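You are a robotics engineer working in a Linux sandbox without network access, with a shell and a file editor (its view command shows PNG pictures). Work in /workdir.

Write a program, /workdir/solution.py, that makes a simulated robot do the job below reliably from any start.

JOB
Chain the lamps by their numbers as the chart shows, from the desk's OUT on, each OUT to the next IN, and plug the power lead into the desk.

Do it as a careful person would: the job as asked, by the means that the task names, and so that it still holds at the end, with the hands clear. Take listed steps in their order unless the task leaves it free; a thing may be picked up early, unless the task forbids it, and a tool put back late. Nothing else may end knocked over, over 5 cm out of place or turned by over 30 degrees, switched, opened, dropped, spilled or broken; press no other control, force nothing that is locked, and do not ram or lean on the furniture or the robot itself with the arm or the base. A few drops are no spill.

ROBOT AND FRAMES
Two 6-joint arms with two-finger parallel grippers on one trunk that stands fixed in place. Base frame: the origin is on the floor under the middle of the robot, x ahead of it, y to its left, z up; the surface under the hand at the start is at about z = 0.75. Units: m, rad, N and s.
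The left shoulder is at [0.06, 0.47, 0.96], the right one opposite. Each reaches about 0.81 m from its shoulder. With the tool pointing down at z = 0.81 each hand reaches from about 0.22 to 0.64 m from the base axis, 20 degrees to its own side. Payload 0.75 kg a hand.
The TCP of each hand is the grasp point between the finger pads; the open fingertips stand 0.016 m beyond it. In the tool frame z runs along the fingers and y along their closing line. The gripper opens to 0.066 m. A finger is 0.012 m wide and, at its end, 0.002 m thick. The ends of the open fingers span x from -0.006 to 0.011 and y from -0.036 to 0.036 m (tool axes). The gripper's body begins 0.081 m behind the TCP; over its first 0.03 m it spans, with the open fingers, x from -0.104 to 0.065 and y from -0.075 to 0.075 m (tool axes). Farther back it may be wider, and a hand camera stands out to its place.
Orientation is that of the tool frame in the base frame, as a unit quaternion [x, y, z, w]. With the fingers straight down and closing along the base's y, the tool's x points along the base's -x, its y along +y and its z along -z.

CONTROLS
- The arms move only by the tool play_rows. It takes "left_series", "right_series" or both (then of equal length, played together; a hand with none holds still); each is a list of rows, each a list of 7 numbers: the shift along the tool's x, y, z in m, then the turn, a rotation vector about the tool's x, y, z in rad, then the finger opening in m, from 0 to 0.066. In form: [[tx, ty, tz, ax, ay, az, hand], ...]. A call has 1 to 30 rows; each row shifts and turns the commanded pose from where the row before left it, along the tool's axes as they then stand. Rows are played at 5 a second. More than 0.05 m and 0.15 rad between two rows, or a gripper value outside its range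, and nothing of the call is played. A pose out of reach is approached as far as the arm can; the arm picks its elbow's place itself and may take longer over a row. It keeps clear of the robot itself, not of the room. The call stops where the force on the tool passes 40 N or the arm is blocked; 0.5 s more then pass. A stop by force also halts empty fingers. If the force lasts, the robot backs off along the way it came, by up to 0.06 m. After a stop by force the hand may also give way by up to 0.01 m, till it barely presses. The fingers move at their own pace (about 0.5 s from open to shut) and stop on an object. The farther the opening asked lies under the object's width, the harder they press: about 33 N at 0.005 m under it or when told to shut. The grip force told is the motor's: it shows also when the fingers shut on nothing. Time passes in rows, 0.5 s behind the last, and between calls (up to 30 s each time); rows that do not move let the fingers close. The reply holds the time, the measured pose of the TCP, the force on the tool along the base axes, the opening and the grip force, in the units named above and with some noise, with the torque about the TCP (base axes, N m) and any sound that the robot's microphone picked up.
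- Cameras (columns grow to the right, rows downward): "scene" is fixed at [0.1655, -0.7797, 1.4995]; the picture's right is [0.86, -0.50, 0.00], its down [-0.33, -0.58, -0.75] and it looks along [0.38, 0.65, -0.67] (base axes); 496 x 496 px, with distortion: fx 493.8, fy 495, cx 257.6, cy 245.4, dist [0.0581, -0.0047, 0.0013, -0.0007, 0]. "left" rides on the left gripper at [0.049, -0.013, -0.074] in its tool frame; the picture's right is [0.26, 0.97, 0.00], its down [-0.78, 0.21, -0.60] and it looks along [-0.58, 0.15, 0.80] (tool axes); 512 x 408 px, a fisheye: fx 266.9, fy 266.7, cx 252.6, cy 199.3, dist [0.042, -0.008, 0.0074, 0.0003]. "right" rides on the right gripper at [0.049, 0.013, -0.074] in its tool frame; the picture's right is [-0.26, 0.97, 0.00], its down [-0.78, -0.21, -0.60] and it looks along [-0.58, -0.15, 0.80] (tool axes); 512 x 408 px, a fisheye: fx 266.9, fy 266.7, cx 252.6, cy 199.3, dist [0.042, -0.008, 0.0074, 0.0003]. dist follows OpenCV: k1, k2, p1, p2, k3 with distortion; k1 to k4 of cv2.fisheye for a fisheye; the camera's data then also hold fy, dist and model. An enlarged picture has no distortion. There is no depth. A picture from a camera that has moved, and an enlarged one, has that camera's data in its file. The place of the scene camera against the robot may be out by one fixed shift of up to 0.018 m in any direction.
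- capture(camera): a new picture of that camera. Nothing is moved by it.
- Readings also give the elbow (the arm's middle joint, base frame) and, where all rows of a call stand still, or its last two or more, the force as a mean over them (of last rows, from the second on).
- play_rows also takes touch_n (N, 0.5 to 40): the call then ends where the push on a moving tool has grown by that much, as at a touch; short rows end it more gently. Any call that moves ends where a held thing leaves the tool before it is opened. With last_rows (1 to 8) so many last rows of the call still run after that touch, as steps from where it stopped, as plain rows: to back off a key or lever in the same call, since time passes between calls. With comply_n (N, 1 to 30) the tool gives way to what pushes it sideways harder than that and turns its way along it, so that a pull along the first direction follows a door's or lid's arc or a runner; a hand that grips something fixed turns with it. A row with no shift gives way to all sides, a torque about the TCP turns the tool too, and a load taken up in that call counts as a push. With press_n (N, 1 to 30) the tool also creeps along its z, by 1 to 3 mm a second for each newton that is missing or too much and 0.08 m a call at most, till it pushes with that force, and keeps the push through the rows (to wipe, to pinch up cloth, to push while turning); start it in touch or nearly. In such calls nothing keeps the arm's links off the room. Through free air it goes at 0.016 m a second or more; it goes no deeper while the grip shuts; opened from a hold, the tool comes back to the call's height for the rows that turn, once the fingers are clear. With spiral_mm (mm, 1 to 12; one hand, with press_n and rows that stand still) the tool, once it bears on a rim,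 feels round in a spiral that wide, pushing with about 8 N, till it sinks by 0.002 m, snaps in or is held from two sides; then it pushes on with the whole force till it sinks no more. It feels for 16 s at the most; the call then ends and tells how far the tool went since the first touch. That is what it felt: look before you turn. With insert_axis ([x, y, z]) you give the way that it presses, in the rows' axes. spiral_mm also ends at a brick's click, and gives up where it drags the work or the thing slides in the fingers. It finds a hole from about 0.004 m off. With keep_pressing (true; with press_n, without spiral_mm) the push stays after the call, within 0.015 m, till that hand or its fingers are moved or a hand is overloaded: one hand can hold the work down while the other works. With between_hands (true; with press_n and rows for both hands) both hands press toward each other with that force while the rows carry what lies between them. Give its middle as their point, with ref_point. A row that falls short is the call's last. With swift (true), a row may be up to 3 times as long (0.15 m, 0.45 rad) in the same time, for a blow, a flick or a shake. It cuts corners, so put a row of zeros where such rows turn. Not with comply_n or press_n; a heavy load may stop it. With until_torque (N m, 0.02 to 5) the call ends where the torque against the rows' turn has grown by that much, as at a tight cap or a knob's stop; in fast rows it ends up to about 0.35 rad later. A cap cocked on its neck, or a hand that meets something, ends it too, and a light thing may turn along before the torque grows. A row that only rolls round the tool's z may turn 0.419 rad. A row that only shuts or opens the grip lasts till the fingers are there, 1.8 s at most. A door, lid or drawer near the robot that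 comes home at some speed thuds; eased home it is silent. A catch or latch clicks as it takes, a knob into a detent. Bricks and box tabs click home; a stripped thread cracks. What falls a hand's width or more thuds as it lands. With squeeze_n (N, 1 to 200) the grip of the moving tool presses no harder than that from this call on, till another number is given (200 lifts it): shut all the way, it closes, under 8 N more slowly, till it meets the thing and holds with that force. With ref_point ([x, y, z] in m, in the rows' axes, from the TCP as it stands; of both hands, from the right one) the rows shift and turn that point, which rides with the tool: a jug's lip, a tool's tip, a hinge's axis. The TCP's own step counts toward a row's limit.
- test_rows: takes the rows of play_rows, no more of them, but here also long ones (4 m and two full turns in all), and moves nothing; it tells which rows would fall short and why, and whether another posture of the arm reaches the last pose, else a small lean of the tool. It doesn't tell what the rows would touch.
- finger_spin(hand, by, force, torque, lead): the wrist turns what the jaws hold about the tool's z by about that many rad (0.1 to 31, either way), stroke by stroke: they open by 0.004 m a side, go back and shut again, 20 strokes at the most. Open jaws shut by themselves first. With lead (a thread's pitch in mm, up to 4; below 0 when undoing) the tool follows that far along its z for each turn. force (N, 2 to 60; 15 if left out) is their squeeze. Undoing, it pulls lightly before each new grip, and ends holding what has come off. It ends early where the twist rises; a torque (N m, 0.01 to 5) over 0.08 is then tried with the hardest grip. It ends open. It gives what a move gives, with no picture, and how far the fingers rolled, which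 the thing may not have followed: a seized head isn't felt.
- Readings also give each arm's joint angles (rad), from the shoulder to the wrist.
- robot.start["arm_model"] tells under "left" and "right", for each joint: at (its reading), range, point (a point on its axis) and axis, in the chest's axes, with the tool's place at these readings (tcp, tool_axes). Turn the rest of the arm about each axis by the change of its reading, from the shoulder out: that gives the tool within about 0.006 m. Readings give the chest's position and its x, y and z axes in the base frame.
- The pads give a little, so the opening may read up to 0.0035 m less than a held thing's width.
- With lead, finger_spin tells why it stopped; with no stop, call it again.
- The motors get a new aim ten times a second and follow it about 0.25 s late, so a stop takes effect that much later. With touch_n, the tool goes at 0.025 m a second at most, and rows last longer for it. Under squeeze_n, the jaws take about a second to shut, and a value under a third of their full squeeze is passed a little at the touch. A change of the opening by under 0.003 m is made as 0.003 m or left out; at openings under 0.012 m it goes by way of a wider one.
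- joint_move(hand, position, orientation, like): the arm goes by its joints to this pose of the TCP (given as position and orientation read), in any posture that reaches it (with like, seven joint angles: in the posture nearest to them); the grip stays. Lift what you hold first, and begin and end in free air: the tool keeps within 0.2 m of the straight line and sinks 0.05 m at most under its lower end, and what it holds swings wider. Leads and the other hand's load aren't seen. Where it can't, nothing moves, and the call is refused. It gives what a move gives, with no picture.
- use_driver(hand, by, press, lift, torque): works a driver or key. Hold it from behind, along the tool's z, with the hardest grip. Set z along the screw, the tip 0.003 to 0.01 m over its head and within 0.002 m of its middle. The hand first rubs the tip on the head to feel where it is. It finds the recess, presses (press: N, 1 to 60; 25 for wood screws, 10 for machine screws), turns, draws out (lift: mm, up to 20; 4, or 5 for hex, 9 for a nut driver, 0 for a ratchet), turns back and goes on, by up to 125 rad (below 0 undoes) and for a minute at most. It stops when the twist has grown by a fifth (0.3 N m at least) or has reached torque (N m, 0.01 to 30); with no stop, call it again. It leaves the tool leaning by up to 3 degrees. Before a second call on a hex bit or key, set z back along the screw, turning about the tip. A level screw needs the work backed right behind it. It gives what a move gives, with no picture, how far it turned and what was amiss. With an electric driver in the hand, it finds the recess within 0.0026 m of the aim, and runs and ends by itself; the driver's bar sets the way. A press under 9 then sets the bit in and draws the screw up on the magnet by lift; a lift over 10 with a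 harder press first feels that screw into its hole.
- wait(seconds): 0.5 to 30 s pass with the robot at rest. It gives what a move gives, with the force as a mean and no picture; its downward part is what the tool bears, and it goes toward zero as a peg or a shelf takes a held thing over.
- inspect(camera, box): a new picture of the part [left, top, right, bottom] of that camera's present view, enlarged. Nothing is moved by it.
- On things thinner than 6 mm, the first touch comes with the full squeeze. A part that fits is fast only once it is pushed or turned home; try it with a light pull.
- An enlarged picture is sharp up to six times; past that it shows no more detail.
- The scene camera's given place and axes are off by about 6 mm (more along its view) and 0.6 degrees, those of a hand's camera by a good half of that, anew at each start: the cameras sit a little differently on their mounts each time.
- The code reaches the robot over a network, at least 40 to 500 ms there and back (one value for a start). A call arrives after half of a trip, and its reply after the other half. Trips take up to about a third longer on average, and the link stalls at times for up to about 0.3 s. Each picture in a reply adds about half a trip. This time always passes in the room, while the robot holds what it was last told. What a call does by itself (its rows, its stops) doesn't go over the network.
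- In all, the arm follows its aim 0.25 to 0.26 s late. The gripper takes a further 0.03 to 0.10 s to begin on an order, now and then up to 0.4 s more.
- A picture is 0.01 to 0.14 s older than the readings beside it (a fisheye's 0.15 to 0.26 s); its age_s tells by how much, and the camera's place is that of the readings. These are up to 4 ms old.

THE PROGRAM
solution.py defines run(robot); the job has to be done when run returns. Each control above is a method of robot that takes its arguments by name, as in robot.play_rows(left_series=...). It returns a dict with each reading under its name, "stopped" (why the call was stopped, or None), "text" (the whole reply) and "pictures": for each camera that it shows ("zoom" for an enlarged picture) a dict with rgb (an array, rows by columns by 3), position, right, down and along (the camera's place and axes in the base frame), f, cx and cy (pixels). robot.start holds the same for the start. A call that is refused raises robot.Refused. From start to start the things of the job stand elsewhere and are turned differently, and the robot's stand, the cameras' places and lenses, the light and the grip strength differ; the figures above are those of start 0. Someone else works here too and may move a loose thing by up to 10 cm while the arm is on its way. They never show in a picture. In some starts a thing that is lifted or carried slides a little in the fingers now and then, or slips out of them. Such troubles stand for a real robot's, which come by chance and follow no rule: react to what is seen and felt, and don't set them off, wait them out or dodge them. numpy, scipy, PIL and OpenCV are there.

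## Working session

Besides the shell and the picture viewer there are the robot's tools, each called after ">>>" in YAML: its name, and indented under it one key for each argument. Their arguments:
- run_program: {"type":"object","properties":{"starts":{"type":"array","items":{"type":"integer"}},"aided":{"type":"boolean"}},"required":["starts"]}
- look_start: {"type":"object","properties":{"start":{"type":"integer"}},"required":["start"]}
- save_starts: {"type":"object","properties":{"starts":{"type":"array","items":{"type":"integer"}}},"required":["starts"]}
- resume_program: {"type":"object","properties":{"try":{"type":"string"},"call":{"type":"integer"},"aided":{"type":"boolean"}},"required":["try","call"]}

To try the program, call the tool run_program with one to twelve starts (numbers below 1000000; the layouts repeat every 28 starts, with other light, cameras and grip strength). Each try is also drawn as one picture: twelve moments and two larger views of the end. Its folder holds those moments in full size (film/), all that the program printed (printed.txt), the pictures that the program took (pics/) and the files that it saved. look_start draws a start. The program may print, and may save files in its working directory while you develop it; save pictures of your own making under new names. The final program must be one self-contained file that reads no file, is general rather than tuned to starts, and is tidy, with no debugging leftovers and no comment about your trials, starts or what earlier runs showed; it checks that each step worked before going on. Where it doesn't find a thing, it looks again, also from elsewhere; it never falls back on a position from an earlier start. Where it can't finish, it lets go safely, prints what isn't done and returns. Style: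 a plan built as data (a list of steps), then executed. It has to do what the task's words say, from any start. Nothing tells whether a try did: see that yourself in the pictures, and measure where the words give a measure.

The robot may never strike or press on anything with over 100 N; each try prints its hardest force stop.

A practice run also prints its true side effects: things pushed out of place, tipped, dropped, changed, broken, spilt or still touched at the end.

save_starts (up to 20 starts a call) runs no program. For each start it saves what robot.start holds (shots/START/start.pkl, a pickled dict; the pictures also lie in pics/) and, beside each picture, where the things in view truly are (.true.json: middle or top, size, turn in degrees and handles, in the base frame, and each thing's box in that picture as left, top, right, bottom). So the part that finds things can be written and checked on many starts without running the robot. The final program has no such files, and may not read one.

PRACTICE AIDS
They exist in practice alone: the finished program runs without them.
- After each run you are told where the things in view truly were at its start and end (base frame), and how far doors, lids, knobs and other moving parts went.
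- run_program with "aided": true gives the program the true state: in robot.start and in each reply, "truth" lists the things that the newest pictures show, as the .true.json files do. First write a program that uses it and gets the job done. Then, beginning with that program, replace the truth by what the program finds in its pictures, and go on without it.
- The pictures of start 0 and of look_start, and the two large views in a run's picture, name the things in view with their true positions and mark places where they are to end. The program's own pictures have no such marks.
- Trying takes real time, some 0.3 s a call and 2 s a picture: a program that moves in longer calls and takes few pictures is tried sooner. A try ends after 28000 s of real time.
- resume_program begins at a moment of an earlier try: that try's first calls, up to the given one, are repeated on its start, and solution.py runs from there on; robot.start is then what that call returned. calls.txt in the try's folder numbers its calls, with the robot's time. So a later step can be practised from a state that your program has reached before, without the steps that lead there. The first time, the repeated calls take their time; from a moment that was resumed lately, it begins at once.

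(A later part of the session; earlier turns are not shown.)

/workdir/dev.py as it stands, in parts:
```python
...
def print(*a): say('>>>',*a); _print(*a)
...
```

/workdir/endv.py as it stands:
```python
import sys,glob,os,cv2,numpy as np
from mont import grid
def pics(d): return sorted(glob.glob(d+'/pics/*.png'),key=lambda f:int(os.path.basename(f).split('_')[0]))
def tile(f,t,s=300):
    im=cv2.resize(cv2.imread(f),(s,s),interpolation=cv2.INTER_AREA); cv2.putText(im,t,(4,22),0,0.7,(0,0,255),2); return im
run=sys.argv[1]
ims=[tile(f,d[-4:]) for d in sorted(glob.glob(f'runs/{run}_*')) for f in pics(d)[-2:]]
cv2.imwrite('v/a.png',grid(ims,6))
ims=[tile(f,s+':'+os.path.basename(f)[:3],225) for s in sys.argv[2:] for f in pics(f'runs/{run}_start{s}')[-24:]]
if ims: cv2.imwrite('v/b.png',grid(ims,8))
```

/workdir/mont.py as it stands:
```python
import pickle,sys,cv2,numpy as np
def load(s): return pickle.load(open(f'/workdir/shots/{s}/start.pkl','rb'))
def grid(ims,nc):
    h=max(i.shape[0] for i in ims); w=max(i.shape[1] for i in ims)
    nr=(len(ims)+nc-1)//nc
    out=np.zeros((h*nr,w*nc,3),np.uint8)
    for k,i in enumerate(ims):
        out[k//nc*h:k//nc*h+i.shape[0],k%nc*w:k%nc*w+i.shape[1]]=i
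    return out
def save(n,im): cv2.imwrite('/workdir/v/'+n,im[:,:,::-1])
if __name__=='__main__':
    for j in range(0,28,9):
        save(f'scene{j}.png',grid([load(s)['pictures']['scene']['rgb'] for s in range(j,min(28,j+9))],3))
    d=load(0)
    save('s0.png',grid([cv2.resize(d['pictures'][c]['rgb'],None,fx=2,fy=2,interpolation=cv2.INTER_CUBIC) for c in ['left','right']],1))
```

View /workdir/v/a.png

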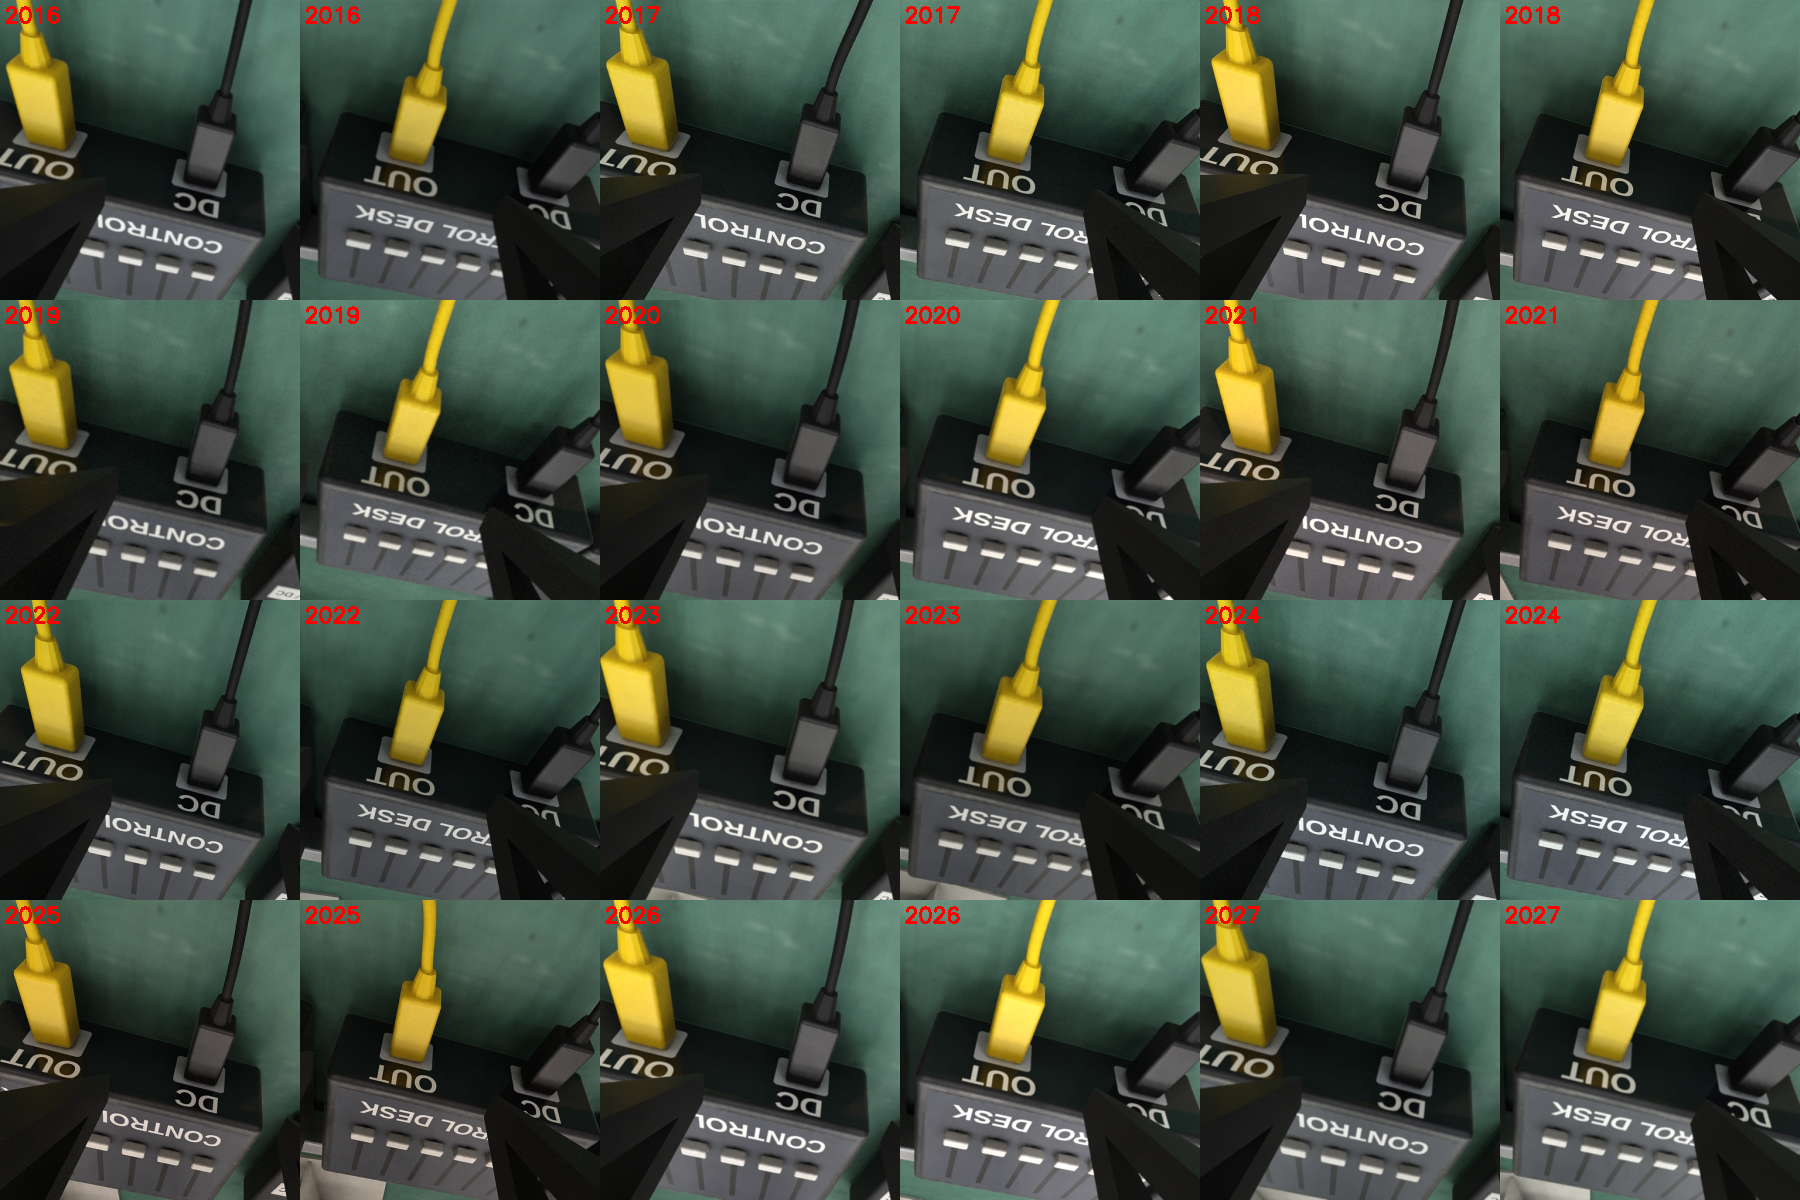

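View /workdir/v/b.png

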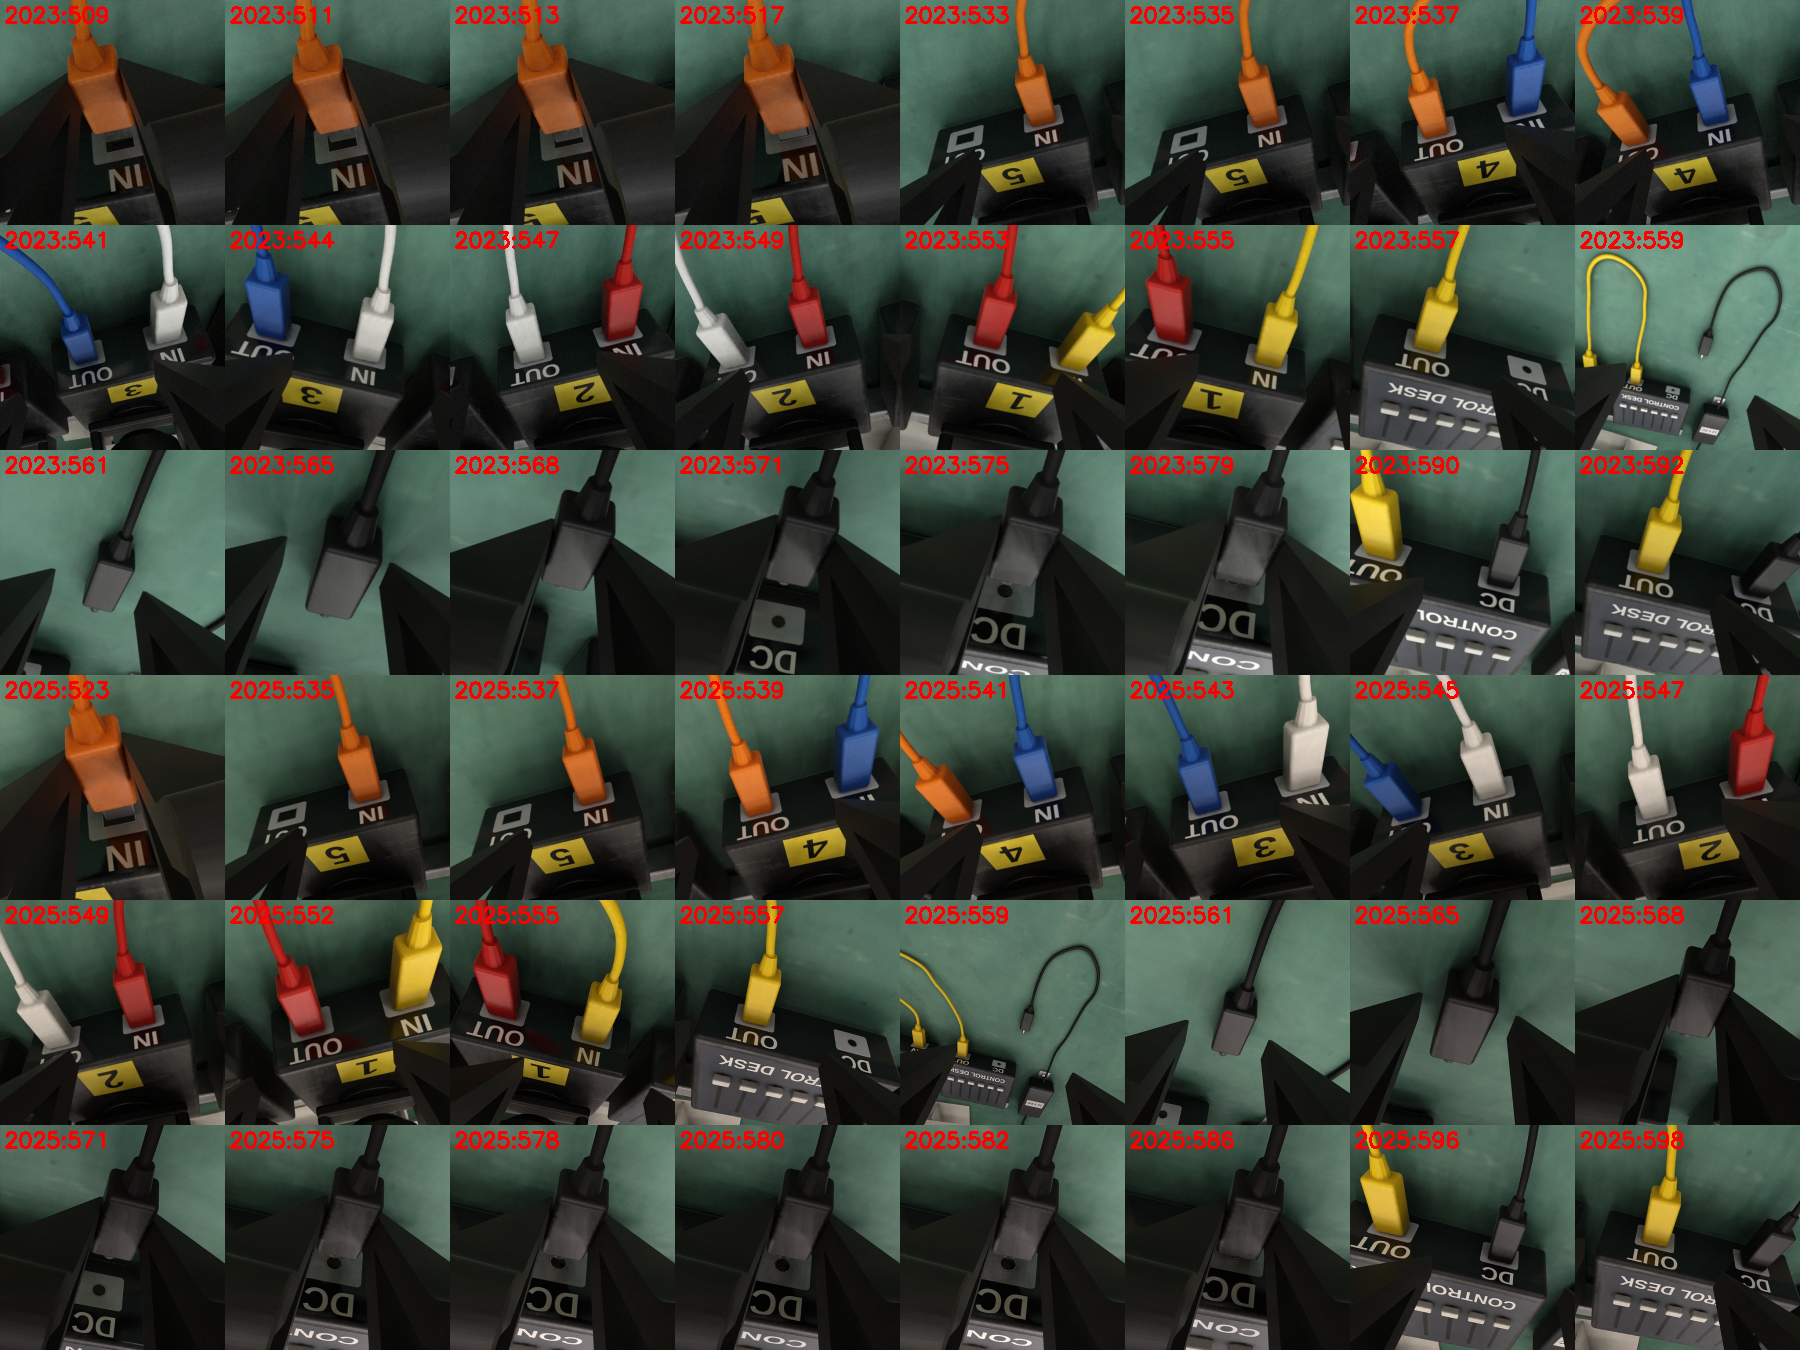

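```bash
cd /workdir && cat > allv.py <<'E'
import sys,glob,os,cv2
from mont import grid
run,a,b,out=sys.argv[1],int(sys.argv[2]),int(sys.argv[3]),sys.argv[4]
ims=[]
for f in sorted(glob.glob(f'runs/{run}/pics/*.png'),key=lambda f:int(os.path.basename(f).split('_')[0])):
    n=int(os.path.basename(f).split('_')[0])
    if a<=n<=b:
        im=cv2.resize(cv2.imread(f),(225,225),interpolation=cv2.INTER_AREA); cv2.putText(im,str(n),(4,22),0,0.7,(0,0,255),2); ims.append(im)
cv2.imwrite(out,grid(ims,8)); print(len(ims))
E
python3 allv.py 035_start2027 255 365 v/a.png; python3 allv.py 035_start2025 300 410 v/b.png
```

```text
26
26
```

View /workdir/v/a.png

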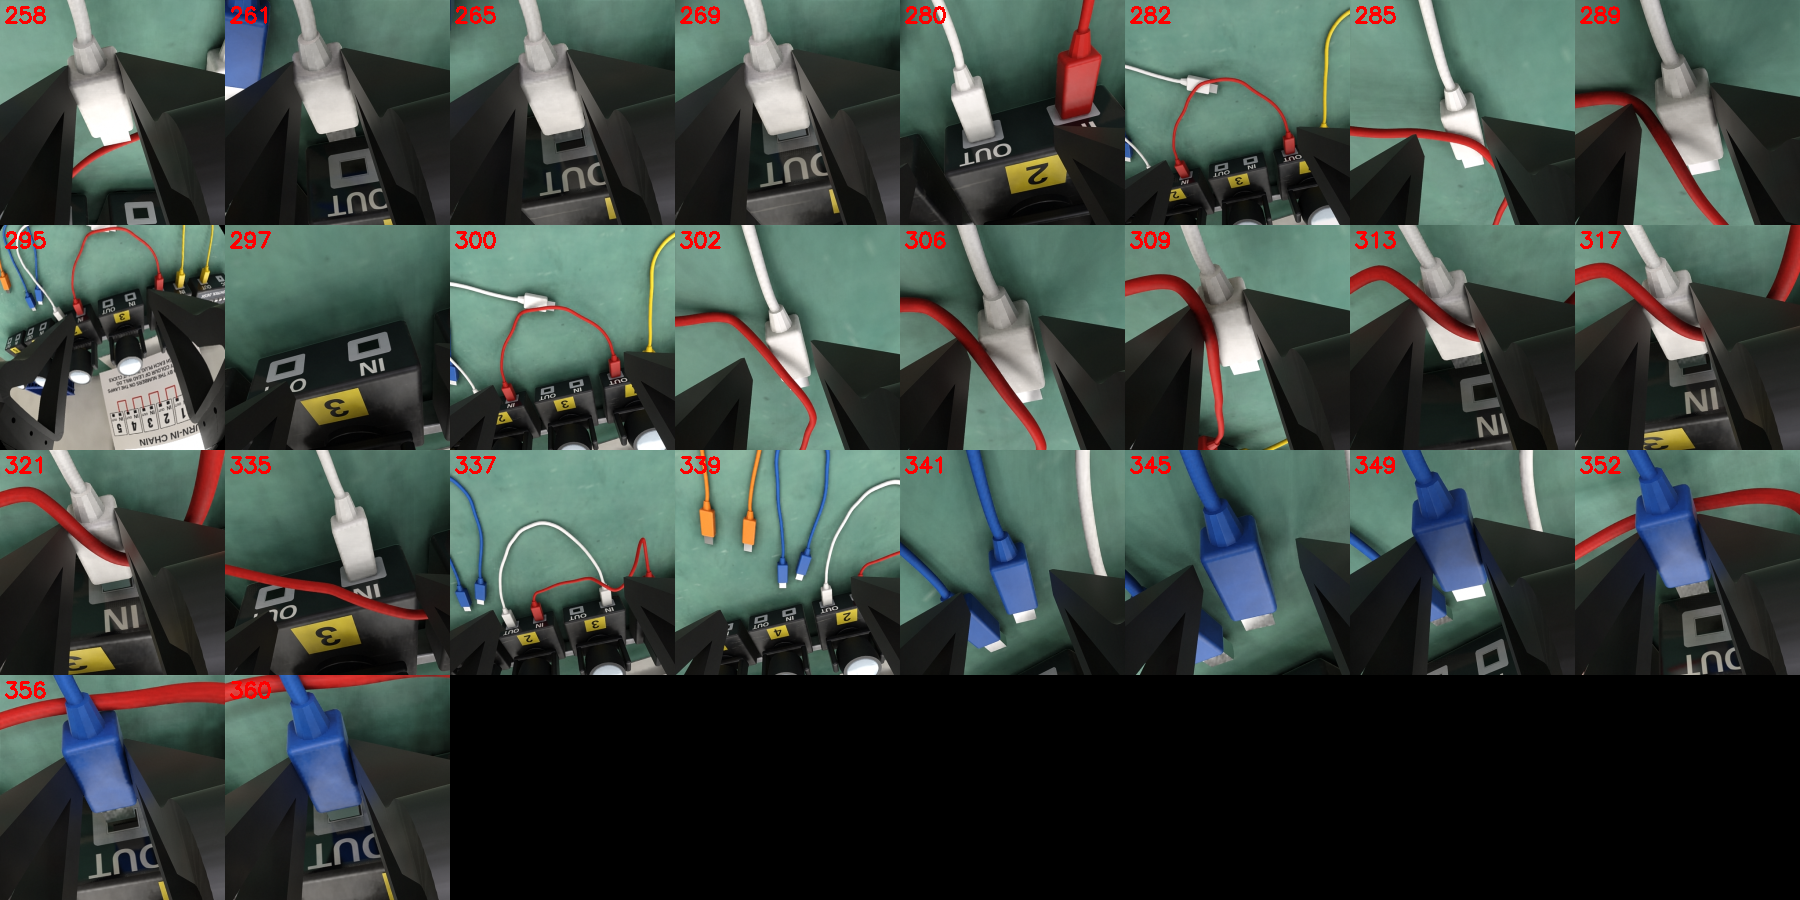

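View /workdir/v/b.png

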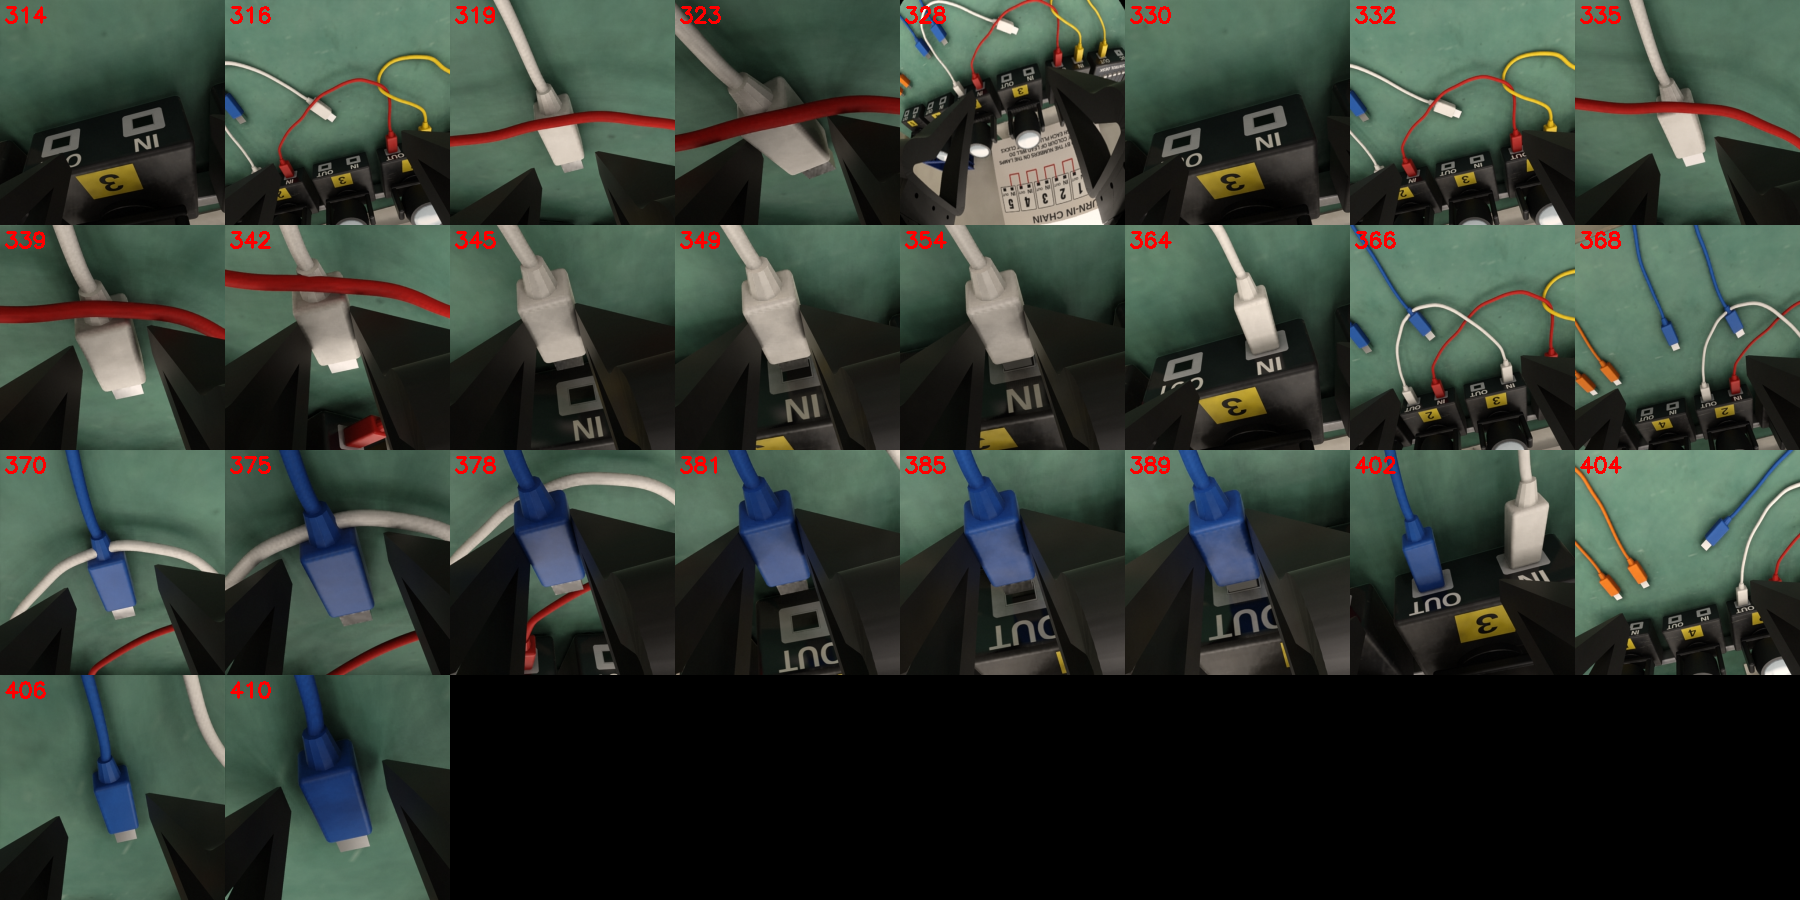

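>>> run_program:
  starts: [2028,2029,2030,2031,2032,2033,2034,2036,2037,2040,2041,2043]

```text
start 2028: the program ran to its end; ended at 796 s after 598 calls; force stops 0; side effects: none; picture: runs/036_start2028/film.png
truly, at the start (base frame, m): yellow lead middle [0.373, 0.215, 0.753]; yellow plug middle [0.48, 0.207, 0.757], turned -109.0 degrees; yellow plug middle [0.461, 0.154, 0.757], turned -109.0 degrees; red lead middle [0.313, 0.12, 0.753]; red plug middle [0.42, 0.106, 0.757], turned -113.0 degrees; red plug middle [0.398, 0.054, 0.757], turned -113.0 degrees; white lead middle [0.357, -0.154, 0.755]; white plug middle [0.427, -0.083, 0.757], turned -64.0 degrees; white plug middle [0.474, -0.139, 0.757], turned -74.0 degrees; blue lead middle [0.314, -0.165, 0.753]; blue plug middle [0.415, -0.203, 0.758], turned -125.0 degrees; blue plug middle [0.382, -0.248, 0.757], turned -125.0 degrees; orange lead middle [0.363, -0.306, 0.753]; orange plug middle [0.468, -0.287, 0.757], turned -95.0 degrees; orange plug middle [0.464, -0.343, 0.757], turned -95.0 degrees; power lead middle [0.446, 0.354, 0.755]
truly, at the end (base frame, m): yellow lead middle [0.444, 0.17, 0.762]; yellow plug middle [0.546, 0.209, 0.774], turned -90.0 degrees; yellow plug middle [0.546, 0.128, 0.774], turned -90.0 degrees; red lead middle [0.455, -0.029, 0.762]; red plug middle [0.546, 0.071, 0.774], turned -87.0 degrees; red plug middle [0.546, -0.128, 0.774], turned -92.0 degrees; white lead middle [0.452, -0.094, 0.763]; white plug middle [0.546, -0.001, 0.774], turned -88.0 degrees; white plug middle [0.546, -0.185, 0.774], turned -91.0 degrees; blue lead middle [0.455, -0.155, 0.763]; blue plug middle [0.546, -0.057, 0.774], turned -89.0 degrees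; blue plug middle [0.546, -0.256, 0.774], turned -92.0 degrees; orange lead middle [0.444, -0.355, 0.762]; orange plug middle [0.546, -0.312, 0.774], turned -90.0 degrees; orange plug middle [0.546, -0.401, 0.773], turned -90.0 degrees; power lead middle [0.466, 0.329, 0.759]

start 2029: the program ran to its end; ended at 662 s after 471 calls; force stops 0; side effects: none; picture: runs/036_start2029/film.png
truly, at the start (base frame, m): yellow lead middle [0.355, 0.189, 0.753]; yellow plug middle [0.461, 0.176, 0.757], turned -112.0 degrees; yellow plug middle [0.44, 0.124, 0.757], turned -112.0 degrees; red lead middle [0.363, 0.013, 0.753]; red plug middle [0.469, -0.004, 0.757], turned -114.0 degrees; red plug middle [0.446, -0.055, 0.757], turned -114.0 degrees; white lead middle [0.41, -0.173, 0.753]; white plug middle [0.513, -0.146, 0.757], turned -91.0 degrees; white plug middle [0.513, -0.202, 0.757], turned -91.0 degrees; blue lead middle [0.305, -0.314, 0.754]; blue plug middle [0.389, -0.244, 0.757], turned -68.0 degrees; blue plug middle [0.406, -0.29, 0.758], turned -57.0 degrees; orange lead middle [0.36, -0.381, 0.756]; orange plug middle [0.462, -0.398, 0.757], turned -116.0 degrees; orange plug middle [0.445, -0.452, 0.757], turned -117.0 degrees; power lead middle [0.436, 0.294, 0.755]
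truly, at the end (base frame, m): yellow lead middle [0.444, 0.116, 0.762]; yellow plug middle [0.546, 0.155, 0.774], turned -90.0 degrees; yellow plug middle [0.546, 0.078, 0.774], turned -90.0 degrees; red lead middle [0.454, -0.078, 0.763]; red plug middle [0.546, 0.021, 0.774], turned -86.0 degrees; red plug middle [0.546, -0.177, 0.774], turned -93.0 degrees; white lead middle [0.453, -0.143, 0.761]; white plug middle [0.546, -0.051, 0.774], turned -90.0 degrees; white plug middle [0.546, -0.234, 0.774], turned -92.0 degrees; blue lead middle [0.456, -0.213, 0.764]; blue plug middle [0.546, -0.107, 0.774], turned -89.0 degrees; blue plug middle [0.546, -0.307, 0.774], turned -90.0 degrees; orange lead middle [0.467, -0.357, 0.767]; orange plug middle [0.546, -0.362, 0.774], turned -90.0 degrees; orange plug middle [0.546, -0.439, 0.774], turned -90.0 degrees; power lead middle [0.466, 0.287, 0.759]

start 2030: the program ran to its end; ended at 561 s after 479 calls; force stops 0; side effects: none; picture: runs/036_start2030/film.png
truly, at the start (base frame, m): yellow lead middle [0.337, 0.176, 0.753]; yellow plug middle [0.441, 0.203, 0.757], turned -90.0 degrees; yellow plug middle [0.44, 0.147, 0.757], turned -90.0 degrees; red lead middle [0.337, 0.049, 0.755]; red plug middle [0.428, 0.088, 0.757], turned -69.0 degrees; red plug middle [0.448, 0.036, 0.757], turned -69.0 degrees; white lead middle [0.278, -0.002, 0.753]; white plug middle [0.383, 0.018, 0.757], turned -94.0 degrees; white plug middle [0.379, -0.038, 0.757], turned -94.0 degrees; blue lead middle [0.31, -0.207, 0.753]; blue plug middle [0.4, -0.149, 0.757], turned -70.0 degrees; blue plug middle [0.419, -0.202, 0.757], turned -75.0 degrees; orange lead middle [0.281, -0.279, 0.755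]; orange plug middle [0.385, -0.274, 0.758], turned -104.0 degrees; orange plug middle [0.378, -0.33, 0.757], turned -103.0 degrees; power lead middle [0.394, 0.417, 0.755]
truly, at the end (base frame, m): yellow lead middle [0.394, 0.218, 0.763]; yellow plug middle [0.496, 0.256, 0.774], turned -90.0 degrees; yellow plug middle [0.496, 0.179, 0.774], turned -90.0 degrees; red lead middle [0.407, 0.03, 0.762]; red plug middle [0.496, 0.122, 0.774], turned -89.0 degrees; red plug middle [0.496, -0.078, 0.774], turned -91.0 degrees; white lead middle [0.403, -0.042, 0.763]; white plug middle [0.496, 0.05, 0.774], turned -90.0 degrees; white plug middle [0.496, -0.134, 0.774], turned -91.0 degrees; blue lead middle [0.405, -0.105, 0.765]; blue plug middle [0.496, -0.006, 0.774], turned -90.0 degrees; blue plug middle [0.496, -0.206, 0.774], turned -90.0 degrees; orange lead middle [0.394, -0.298, 0.763]; orange plug middle [0.496, -0.263, 0.774], turned -89.0 degrees; orange plug middle [0.496, -0.333, 0.774], turned -91.0 degrees; power lead middle [0.416, 0.378, 0.759]

start 2031: the program ran to its end; ended at 599 s after 488 calls; force stops 0; side effects: none; picture: runs/036_start2031/film.png
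truly, at the start (base frame, m): yellow lead middle [0.279, 0.227, 0.753]; yellow plug middle [0.386, 0.233, 0.757], turned -102.0 degrees; yellow plug middle [0.374, 0.178, 0.757], turned -102.0 degrees; red lead middle [0.24, 0.001, 0.753]; red plug middle [0.32, 0.072, 0.757], turned -64.0 degrees; red plug middle [0.345, 0.022, 0.757], turned -64.0 degrees; white lead middle [0.247, -0.108, 0.753]; white plug middle [0.354, -0.098, 0.757], turned -99.0 degrees; white plug middle [0.345, -0.153, 0.757], turned -99.0 degrees; blue lead middle [0.275, -0.26, 0.753]; blue plug middle [0.377, -0.226, 0.757], turned -87.0 degrees; blue plug middle [0.38, -0.282, 0.757], turned -87.0 degrees; orange lead middle [0.287, -0.421, 0.753]; orange plug middle [0.379, -0.367, 0.757], turned -75.0 degrees; orange plug middle [0.394, -0.421, 0.757], turned -75.0 degrees; power lead middle [0.339, 0.36, 0.755]
truly, at the end (base frame, m): yellow lead middle [0.344, 0.174, 0.762]; yellow plug middle [0.446, 0.217, 0.774], turned -90.0 degrees; yellow plug middle [0.446, 0.128, 0.774], turned -90.0 degrees; red lead middle [0.357, -0.031, 0.764]; red plug middle [0.446, 0.072, 0.774], turned -88.0 degrees; red plug middle [0.445, -0.128, 0.774], turned -93.0 degrees; white lead middle [0.353, -0.094, 0.763]; white plug middle [0.446, 0.0, 0.774], turned -89.0 degrees; white plug middle [0.446, -0.185, 0.774], turned -90.0 degrees; blue lead middle [0.355, -0.152, 0.769]; blue plug middle [0.446, -0.057, 0.774], turned -90.0 degrees; blue plug middle [0.446, -0.256, 0.774], turned -91.0 degrees; orange lead middle [0.343, -0.345, 0.762]; orange plug middle [0.446, -0.312, 0.774], turned -90.0 degrees; orange plug middle [0.445, -0.382, 0.774], turned -92.0 degrees; power lead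 middle [0.366, 0.333, 0.759]

start 2032: the program ran to its end; ended at 601 s after 505 calls; force stops 0; side effects: none; picture: runs/036_start2032/film.png
truly, at the start (base frame, m): yellow lead middle [0.302, 0.261, 0.753]; yellow plug middle [0.407, 0.282, 0.757], turned -94.0 degrees; yellow plug middle [0.404, 0.226, 0.757], turned -94.0 degrees; red lead middle [0.362, 0.089, 0.753]; red plug middle [0.465, 0.118, 0.757], turned -90.0 degrees; red plug middle [0.466, 0.062, 0.757], turned -90.0 degrees; white lead middle [0.321, -0.11, 0.754]; white plug middle [0.393, -0.031, 0.757], turned -56.0 degrees; white plug middle [0.421, -0.072, 0.757], turned -55.0 degrees; blue lead middle [0.286, -0.16, 0.754]; blue plug middle [0.392, -0.149, 0.758], turned -101.0 degrees; blue plug middle [0.384, -0.206, 0.757], turned -99.0 degrees; orange lead middle [0.292, -0.376, 0.753]; orange plug middle [0.371, -0.303, 0.757], turned -63.0 degrees; orange plug middle [0.397, -0.353, 0.757], turned -63.0 degrees; power lead middle [0.386, 0.409, 0.755]
truly, at the end (base frame, m): yellow lead middle [0.394, 0.22, 0.762]; yellow plug middle [0.496, 0.259, 0.774], turned -90.0 degrees; yellow plug middle [0.496, 0.179, 0.774], turned -90.0 degrees; red lead middle [0.405, 0.023, 0.762]; red plug middle [0.496, 0.122, 0.774], turned -89.0 degrees; red plug middle [0.496, -0.076, 0.774], turned -91.0 degrees; white lead middle [0.402, -0.041, 0.764]; white plug middle [0.496, 0.05, 0.774], turned -89.0 degrees; white plug middle [0.496, -0.131, 0.774], turned -93.0 degrees; blue lead middle [0.406, -0.105, 0.762]; blue plug middle [0.496, -0.006, 0.774], turned -90.0 degrees; blue plug middle [0.496, -0.206, 0.774], turned -91.0 degrees; orange lead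 middle [0.394, -0.299, 0.763]; orange plug middle [0.496, -0.263, 0.774], turned -89.0 degrees; orange plug middle [0.496, -0.334, 0.774], turned -90.0 degrees; power lead middle [0.416, 0.379, 0.759]

start 2033: the program ran to its end; ended at 696 s after 501 calls; force stops 0; side effects: none; picture: runs/036_start2033/film.png
truly, at the start (base frame, m): yellow lead middle [0.367, 0.136, 0.753]; yellow plug middle [0.47, 0.166, 0.757], turned -89.0 degrees; yellow plug middle [0.471, 0.11, 0.757], turned -89.0 degrees; red lead middle [0.339, -0.063, 0.753]; red plug middle [0.414, 0.014, 0.757], turned -59.0 degrees; red plug middle [0.442, -0.034, 0.757], turned -59.0 degrees; white lead middle [0.352, -0.193, 0.753]; white plug middle [0.439, -0.131, 0.757], turned -69.0 degrees; white plug middle [0.459, -0.183, 0.757], turned -69.0 degrees; blue lead middle [0.366, -0.324, 0.753]; blue plug middle [0.45, -0.256, 0.757], turned -66.0 degrees; blue plug middle [0.471, -0.307, 0.757], turned -65.0 degrees; orange lead middle [0.301, -0.414, 0.753]; orange plug middle [0.403, -0.397, 0.757], turned -94.0 degrees; orange plug middle [0.405, -0.433, 0.757], turned -89.0 degrees; power lead middle [0.449, 0.306, 0.755]
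truly, at the end (base frame, m): yellow lead middle [0.444, 0.124, 0.762]; yellow plug middle [0.546, 0.166, 0.774], turned -90.0 degrees; yellow plug middle [0.546, 0.078, 0.774], turned -90.0 degrees; red lead middle [0.456, -0.077, 0.762]; red plug middle [0.546, 0.022, 0.774], turned -89.0 degrees; red plug middle [0.546, -0.178, 0.774], turned -91.0 degrees; white lead middle [0.452, -0.142, 0.763]; white plug middle [0.546, -0.051, 0.774], turned -89.0 degrees; white plug middle [0.546, -0.234, 0.774], turned -92.0 degrees; blue lead middle [0.455, -0.205, 0.765]; blue plug middle [0.546, -0.306, 0.774], turned -91.0 degrees; orange lead middle [0.444, -0.404, 0.762]; orange plug middle [0.546, -0.362, 0.774], turned -90.0 degrees; orange plug middle [0.546, -0.448, 0.773], turned -90.0 degrees; power lead middle [0.466, 0.282, 0.759]; black plug middle [0.545, 0.236, 0.774], turned -90.0 degrees

start 2034: the program ran to its end; ended at 550 s after 458 calls; force stops 0; side effects: none; picture: runs/036_start2034/film.png
truly, at the start (base frame, m): yellow lead middle [0.336, 0.122, 0.753]; yellow plug middle [0.438, 0.154, 0.757], turned -87.0 degrees; yellow plug middle [0.441, 0.098, 0.757], turned -87.0 degrees; red lead middle [0.301, -0.035, 0.753]; red plug middle [0.375, 0.041, 0.757], turned -60.0 degrees; red plug middle [0.405, -0.007, 0.757], turned -59.0 degrees; white lead middle [0.283, -0.081, 0.755]; white plug middle [0.389, -0.069, 0.758], turned -97.0 degrees; white plug middle [0.381, -0.126, 0.757], turned -101.0 degrees; blue lead middle [0.28, -0.226, 0.753]; blue plug middle [0.382, -0.192, 0.757], turned -87.0 degrees; blue plug middle [0.385, -0.248, 0.757], turned -87.0 degrees; orange lead middle [0.308, -0.425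, 0.753]; orange plug middle [0.392, -0.359, 0.757], turned -67.0 degrees; orange plug middle [0.414, -0.41, 0.757], turned -67.0 degrees; power lead middle [0.385, 0.357, 0.755]
truly, at the end (base frame, m): yellow lead middle [0.394, 0.168, 0.762]; yellow plug middle [0.496, 0.205, 0.774], turned -90.0 degrees; yellow plug middle [0.496, 0.128, 0.774], turned -90.0 degrees; red lead middle [0.405, -0.027, 0.762]; red plug middle [0.496, 0.072, 0.774], turned -89.0 degrees; red plug middle [0.496, -0.126, 0.774], turned -91.0 degrees; white lead middle [0.403, -0.092, 0.763]; white plug middle [0.496, -0.001, 0.774], turned -90.0 degrees; white plug middle [0.496, -0.182, 0.774], turned -91.0 degrees; blue lead middle [0.405, -0.156, 0.765]; blue plug middle [0.496, -0.057, 0.774], turned -90.0 degrees; blue plug middle [0.496, -0.256, 0.774], turned -91.0 degrees; orange lead middle [0.394, -0.347, 0.763]; orange plug middle [0.496, -0.312, 0.774], turned -90.0 degrees; orange plug middle [0.496, -0.383, 0.774], turned -91.0 degrees; power lead middle [0.416, 0.333, 0.759]

start 2036: the program ran to its end; ended at 633 s after 511 calls; force stops 0; side effects: none; picture: runs/036_start2036/film.png
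truly, at the start (base frame, m): yellow lead middle [0.307, 0.14, 0.753]; yellow plug middle [0.414, 0.132, 0.757], turned -110.0 degrees; yellow plug middle [0.395, 0.079, 0.757], turned -110.0 degrees; red lead middle [0.304, -0.055, 0.753]; red plug middle [0.395, 0.001, 0.757], turned -76.0 degrees; red plug middle [0.411, -0.053, 0.757], turned -74.0 degrees; white lead middle [0.299, -0.101, 0.756]; white plug middle [0.399, -0.14, 0.758], turned -128.0 degrees; white plug middle [0.364, -0.185, 0.757], turned -125.0 degrees; blue lead middle [0.36, -0.318, 0.753]; blue plug middle [0.427, -0.234, 0.757], turned -54.0 degrees; blue plug middle [0.46, -0.279, 0.757], turned -54.0 degrees; orange lead middle [0.236, -0.444, 0.752]; orange plug middle [0.323, -0.383, 0.757], turned -71.0 degrees; orange plug middle [0.342, -0.435, 0.757], turned -70.0 degrees; power lead middle [0.396, 0.296, 0.755]
truly, at the end (base frame, m): yellow lead middle [0.394, 0.119, 0.762]; yellow plug middle [0.496, 0.155, 0.774], turned -90.0 degrees; yellow plug middle [0.496, 0.078, 0.774], turned -90.0 degrees; red lead middle [0.405, -0.076, 0.762]; red plug middle [0.496, 0.022, 0.774], turned -89.0 degrees; red plug middle [0.496, -0.177, 0.774], turned -93.0 degrees; white lead middle [0.402, -0.142, 0.762]; white plug middle [0.496, -0.051, 0.774], turned -90.0 degrees; blue lead middle [0.405, -0.206, 0.764]; blue plug middle [0.496, -0.107, 0.774], turned -89.0 degrees; blue plug middle [0.496, -0.306, 0.774], turned -91.0 degrees; orange lead middle [0.394, -0.397, 0.762]; orange plug middle [0.496, -0.362, 0.774], turned -90.0 degrees; orange plug middle [0.496, -0.434, 0.774], turned -90.0 degrees; power lead middle [0.416, 0.286, 0.759]; black plug middle [0.495,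 0.225, 0.774], turned -91.0 degrees

start 2037: the program ran to its end; ended at 565 s after 486 calls; force stops 0; side effects: none; picture: runs/036_start2037/film.png
truly, at the start (base frame, m): yellow lead middle [0.323, 0.077, 0.753]; yellow plug middle [0.43, 0.08, 0.757], turned -104.0 degrees; yellow plug middle [0.417, 0.025, 0.757], turned -104.0 degrees; red lead middle [0.29, -0.062, 0.753]; red plug middle [0.396, -0.043, 0.757], turned -95.0 degrees; red plug middle [0.391, -0.099, 0.757], turned -95.0 degrees; white lead middle [0.339, -0.228, 0.755]; white plug middle [0.414, -0.152, 0.757], turned -59.0 degrees; white plug middle [0.442, -0.2, 0.757], turned -59.0 degrees; blue lead middle [0.294, -0.259, 0.754]; blue plug middle [0.397, -0.288, 0.758], turned -121.0 degrees; blue plug middle [0.369, -0.338, 0.757], turned -121.0 degrees; orange lead middle [0.24, -0.404, 0.752]; orange plug middle [0.347, -0.394, 0.757], turned -100.0 degrees; orange plug middle [0.337, -0.449, 0.757], turned -100.0 degrees; power lead middle [0.404, 0.223, 0.755]
truly, at the end (base frame, m): yellow lead middle [0.394, 0.068, 0.762]; yellow plug middle [0.496, 0.105, 0.774], turned -90.0 degrees; yellow plug middle [0.496, 0.028, 0.774], turned -90.0 degrees; red lead middle [0.406, -0.127, 0.763]; red plug middle [0.496, -0.028, 0.774], turned -90.0 degrees; red plug middle [0.496, -0.228, 0.774], turned -91.0 degrees; white lead middle [0.403, -0.194, 0.762]; white plug middle [0.496, -0.101, 0.774], turned -89.0 degrees; white plug middle [0.496, -0.284, 0.774], turned -91.0 degrees; blue lead middle [0.405, -0.255, 0.763]; blue plug middle [0.496, -0.356, 0.774], turned -91.0 degrees; orange lead middle [0.394, -0.448, 0.762]; orange plug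 middle [0.496, -0.412, 0.774], turned -90.0 degrees; orange plug middle [0.496, -0.486, 0.774], turned -90.0 degrees; power lead middle [0.417, 0.236, 0.759]; black plug middle [0.495, 0.175, 0.774], turned -90.0 degrees

start 2040: the program ran to its end; ended at 875 s after 519 calls; force stops 0; side effects: none; picture: runs/036_start2040/film.png
truly, at the start (base frame, m): yellow lead middle [0.355, 0.23, 0.753]; yellow plug middle [0.462, 0.231, 0.757], turned -104.0 degrees; yellow plug middle [0.448, 0.177, 0.757], turned -104.0 degrees; red lead middle [0.246, 0.072, 0.753]; red plug middle [0.334, 0.134, 0.757], turned -70.0 degrees; red plug middle [0.353, 0.081, 0.757], turned -70.0 degrees; white lead middle [0.3, -0.077, 0.753]; white plug middle [0.368, 0.005, 0.757], turned -55.0 degrees; white plug middle [0.401, -0.041, 0.757], turned -55.0 degrees; blue lead middle [0.327, -0.198, 0.753]; blue plug middle [0.433, -0.177, 0.757], turned -94.0 degrees; blue plug middle [0.429, -0.233, 0.757], turned -94.0 degrees; orange lead middle [0.263, -0.365, 0.753]; orange plug middle [0.337, -0.288, 0.757], turned -59.0 degrees; orange plug middle [0.366, -0.335, 0.757], turned -59.0 degrees; power lead middle [0.397, 0.397, 0.755]
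truly, at the end (base frame, m): yellow lead middle [0.394, 0.218, 0.762]; yellow plug middle [0.496, 0.255, 0.774], turned -90.0 degrees; yellow plug middle [0.496, 0.178, 0.774], turned -90.0 degrees; red lead middle [0.405, 0.023, 0.764]; red plug middle [0.496, 0.122, 0.774], turned -89.0 degrees; red plug middle [0.496, -0.078, 0.774], turned -92.0 degrees; white lead middle [0.403, -0.043, 0.762]; white plug middle [0.496, 0.05, 0.774], turned -90.0 degrees; white plug middle [0.496, -0.134, 0.774], turned -91.0 degrees; blue lead middle [0.405, -0.105, 0.765]; blue plug middle [0.496, -0.006, 0.774], turned -90.0 degrees; blue plug middle [0.496, -0.207, 0.774], turned -90.0 degrees; orange lead middle [0.393, -0.298, 0.763]; orange plug middle [0.495, -0.262, 0.774], turned -91.0 degrees; orange plug middle [0.496, -0.334, 0.774], turned -91.0 degrees; power lead middle [0.416, 0.385, 0.759]

start 2041: the program ran to its end; ended at 722 s after 488 calls; force stops 0; side effects: none; picture: runs/036_start2041/film.png
truly, at the start (base frame, m): yellow lead middle [0.331, 0.048, 0.753]; yellow plug middle [0.438, 0.057, 0.757], turned -100.0 degrees; yellow plug middle [0.428, 0.002, 0.757], turned -100.0 degrees; red lead middle [0.317, -0.103, 0.753]; red plug middle [0.414, -0.058, 0.757], turned -80.0 degrees; red plug middle [0.424, -0.113, 0.757], turned -80.0 degrees; white lead middle [0.317, -0.275, 0.755]; white plug middle [0.388, -0.196, 0.758], turned -58.0 degrees; white plug middle [0.42, -0.244, 0.758], turned -57.0 degrees; blue lead middle [0.324, -0.268, 0.755]; blue plug middle [0.426, -0.303, 0.758], turned -123.0 degrees; blue plug middle [0.396, -0.348, 0.758], turned -125.0 degrees; orange lead middle [0.3, -0.442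, 0.753]; orange plug middle [0.407, -0.447, 0.757], turned -108.0 degrees; orange plug middle [0.39, -0.5, 0.757], turned -108.0 degrees; power lead middle [0.397, 0.247, 0.755]
truly, at the end (base frame, m): yellow lead middle [0.394, 0.068, 0.762]; yellow plug middle [0.496, 0.106, 0.774], turned -90.0 degrees; yellow plug middle [0.496, 0.028, 0.774], turned -90.0 degrees; red lead middle [0.406, -0.127, 0.762]; red plug middle [0.496, -0.029, 0.774], turned -90.0 degrees; red plug middle [0.496, -0.228, 0.774], turned -92.0 degrees; white lead middle [0.403, -0.193, 0.762]; white plug middle [0.496, -0.1, 0.774], turned -89.0 degrees; white plug middle [0.496, -0.284, 0.774], turned -91.0 degrees; blue lead middle [0.405, -0.255, 0.764]; blue plug middle [0.496, -0.156, 0.774], turned -90.0 degrees; blue plug middle [0.496, -0.356, 0.774], turned -92.0 degrees; orange lead middle [0.394, -0.448, 0.762]; orange plug middle [0.496, -0.413, 0.774], turned -89.0 degrees; orange plug middle [0.496, -0.484, 0.774], turned -89.0 degrees; power lead middle [0.416, 0.235, 0.76]

start 2043: the program ran to its end; ended at 706 s after 545 calls; force stops 2, the hardest at 40 N; side effects: none; picture: runs/036_start2043/film.png
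truly, at the start (base frame, m): yellow lead middle [0.317, 0.199, 0.753]; yellow plug middle [0.424, 0.194, 0.757], turned -108.0 degrees; yellow plug middle [0.407, 0.141, 0.757], turned -108.0 degrees; red lead middle [0.312, 0.018, 0.753]; red plug middle [0.417, 0.037, 0.757], turned -95.0 degrees; red plug middle [0.413, -0.018, 0.757], turned -95.0 degrees; white lead middle [0.243, -0.146, 0.752]; white plug middle [0.308, -0.062, 0.757], turned -53.0 degrees; white plug middle [0.342, -0.106, 0.757], turned -53.0 degrees; blue lead middle [0.3, -0.251, 0.753]; blue plug middle [0.381, -0.181, 0.757], turned -64.0 degrees; blue plug middle [0.406, -0.231, 0.757], turned -64.0 degrees; orange lead middle [0.306, -0.403, 0.753]; orange plug middle [0.392, -0.339, 0.757], turned -68.0 degrees; orange plug middle [0.412, -0.391, 0.757], turned -68.0 degrees; power lead middle [0.396, 0.335, 0.755]
truly, at the end (base frame, m): yellow lead middle [0.394, 0.168, 0.762]; yellow plug middle [0.496, 0.206, 0.774], turned -90.0 degrees; yellow plug middle [0.496, 0.128, 0.774], turned -90.0 degrees; red lead middle [0.406, -0.028, 0.762]; red plug middle [0.496, 0.072, 0.774], turned -89.0 degrees; red plug middle [0.496, -0.129, 0.774], turned -91.0 degrees; white lead middle [0.403, -0.095, 0.762]; white plug middle [0.496, -0.001, 0.774], turned -89.0 degrees; white plug middle [0.496, -0.185, 0.774], turned -91.0 degrees; blue lead middle [0.405, -0.155, 0.764]; blue plug middle [0.496, -0.056, 0.774], turned -90.0 degrees; blue plug middle [0.496, -0.256, 0.774], turned -91.0 degrees; orange lead middle [0.393, -0.349, 0.762]; orange plug middle [0.496, -0.312, 0.774], turned -90.0 degrees; orange plug middle [0.496, -0.385, 0.774], turned -88.0 degrees; power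 lead middle [0.417, 0.336, 0.759]
```

```bash
cd /workdir; grep -v "play_rows$\|inspect$\|capture$" runs/036_start2043/calls.txt | head; cat runs/036_*/printed.txt | head; python3 endv.py 036 2033 2036 2037 2043; ls runs/036_start2043/pics | grep png | sort -n | tr '\n' ' ' | sed 's/_zoom.png//g'
```

```text
000_left.png 000_right.png 000_scene.png 005 007_left.png 010_left.png 012_left.png 015_left.png 017_left.png 021 023_right.png 025_right.png 028_right.png 030_right.png 033_right.png 035_right.png 037_right.png 040_right.png 044_left.png 046_left.png 048_left.png 051 053 058 060 063 066 069 071 076 080 083 088 091 095 107 109 112 117 120 124 128 131 133 137 149 151 153 158 161 165 169 174 184 201 204 206 208 213 216 219 224 228 240 242 244 246 251 254 257 262 266 275 278 280 284 287 291 295 299 313 316 320 323 327 330 340 344 347 349 353 355 376 379 381 383 387 390 393 398 402 411 413 415 420 423 426 430 434 440 444 448 458 460 462 467 470 473 477 479 483 494 496 498 502 505 508 512 514 516 518 523 536 538 540 542 544 547 551 553 556 558 560 562 564 568 571 575 579 583 593 595 
```

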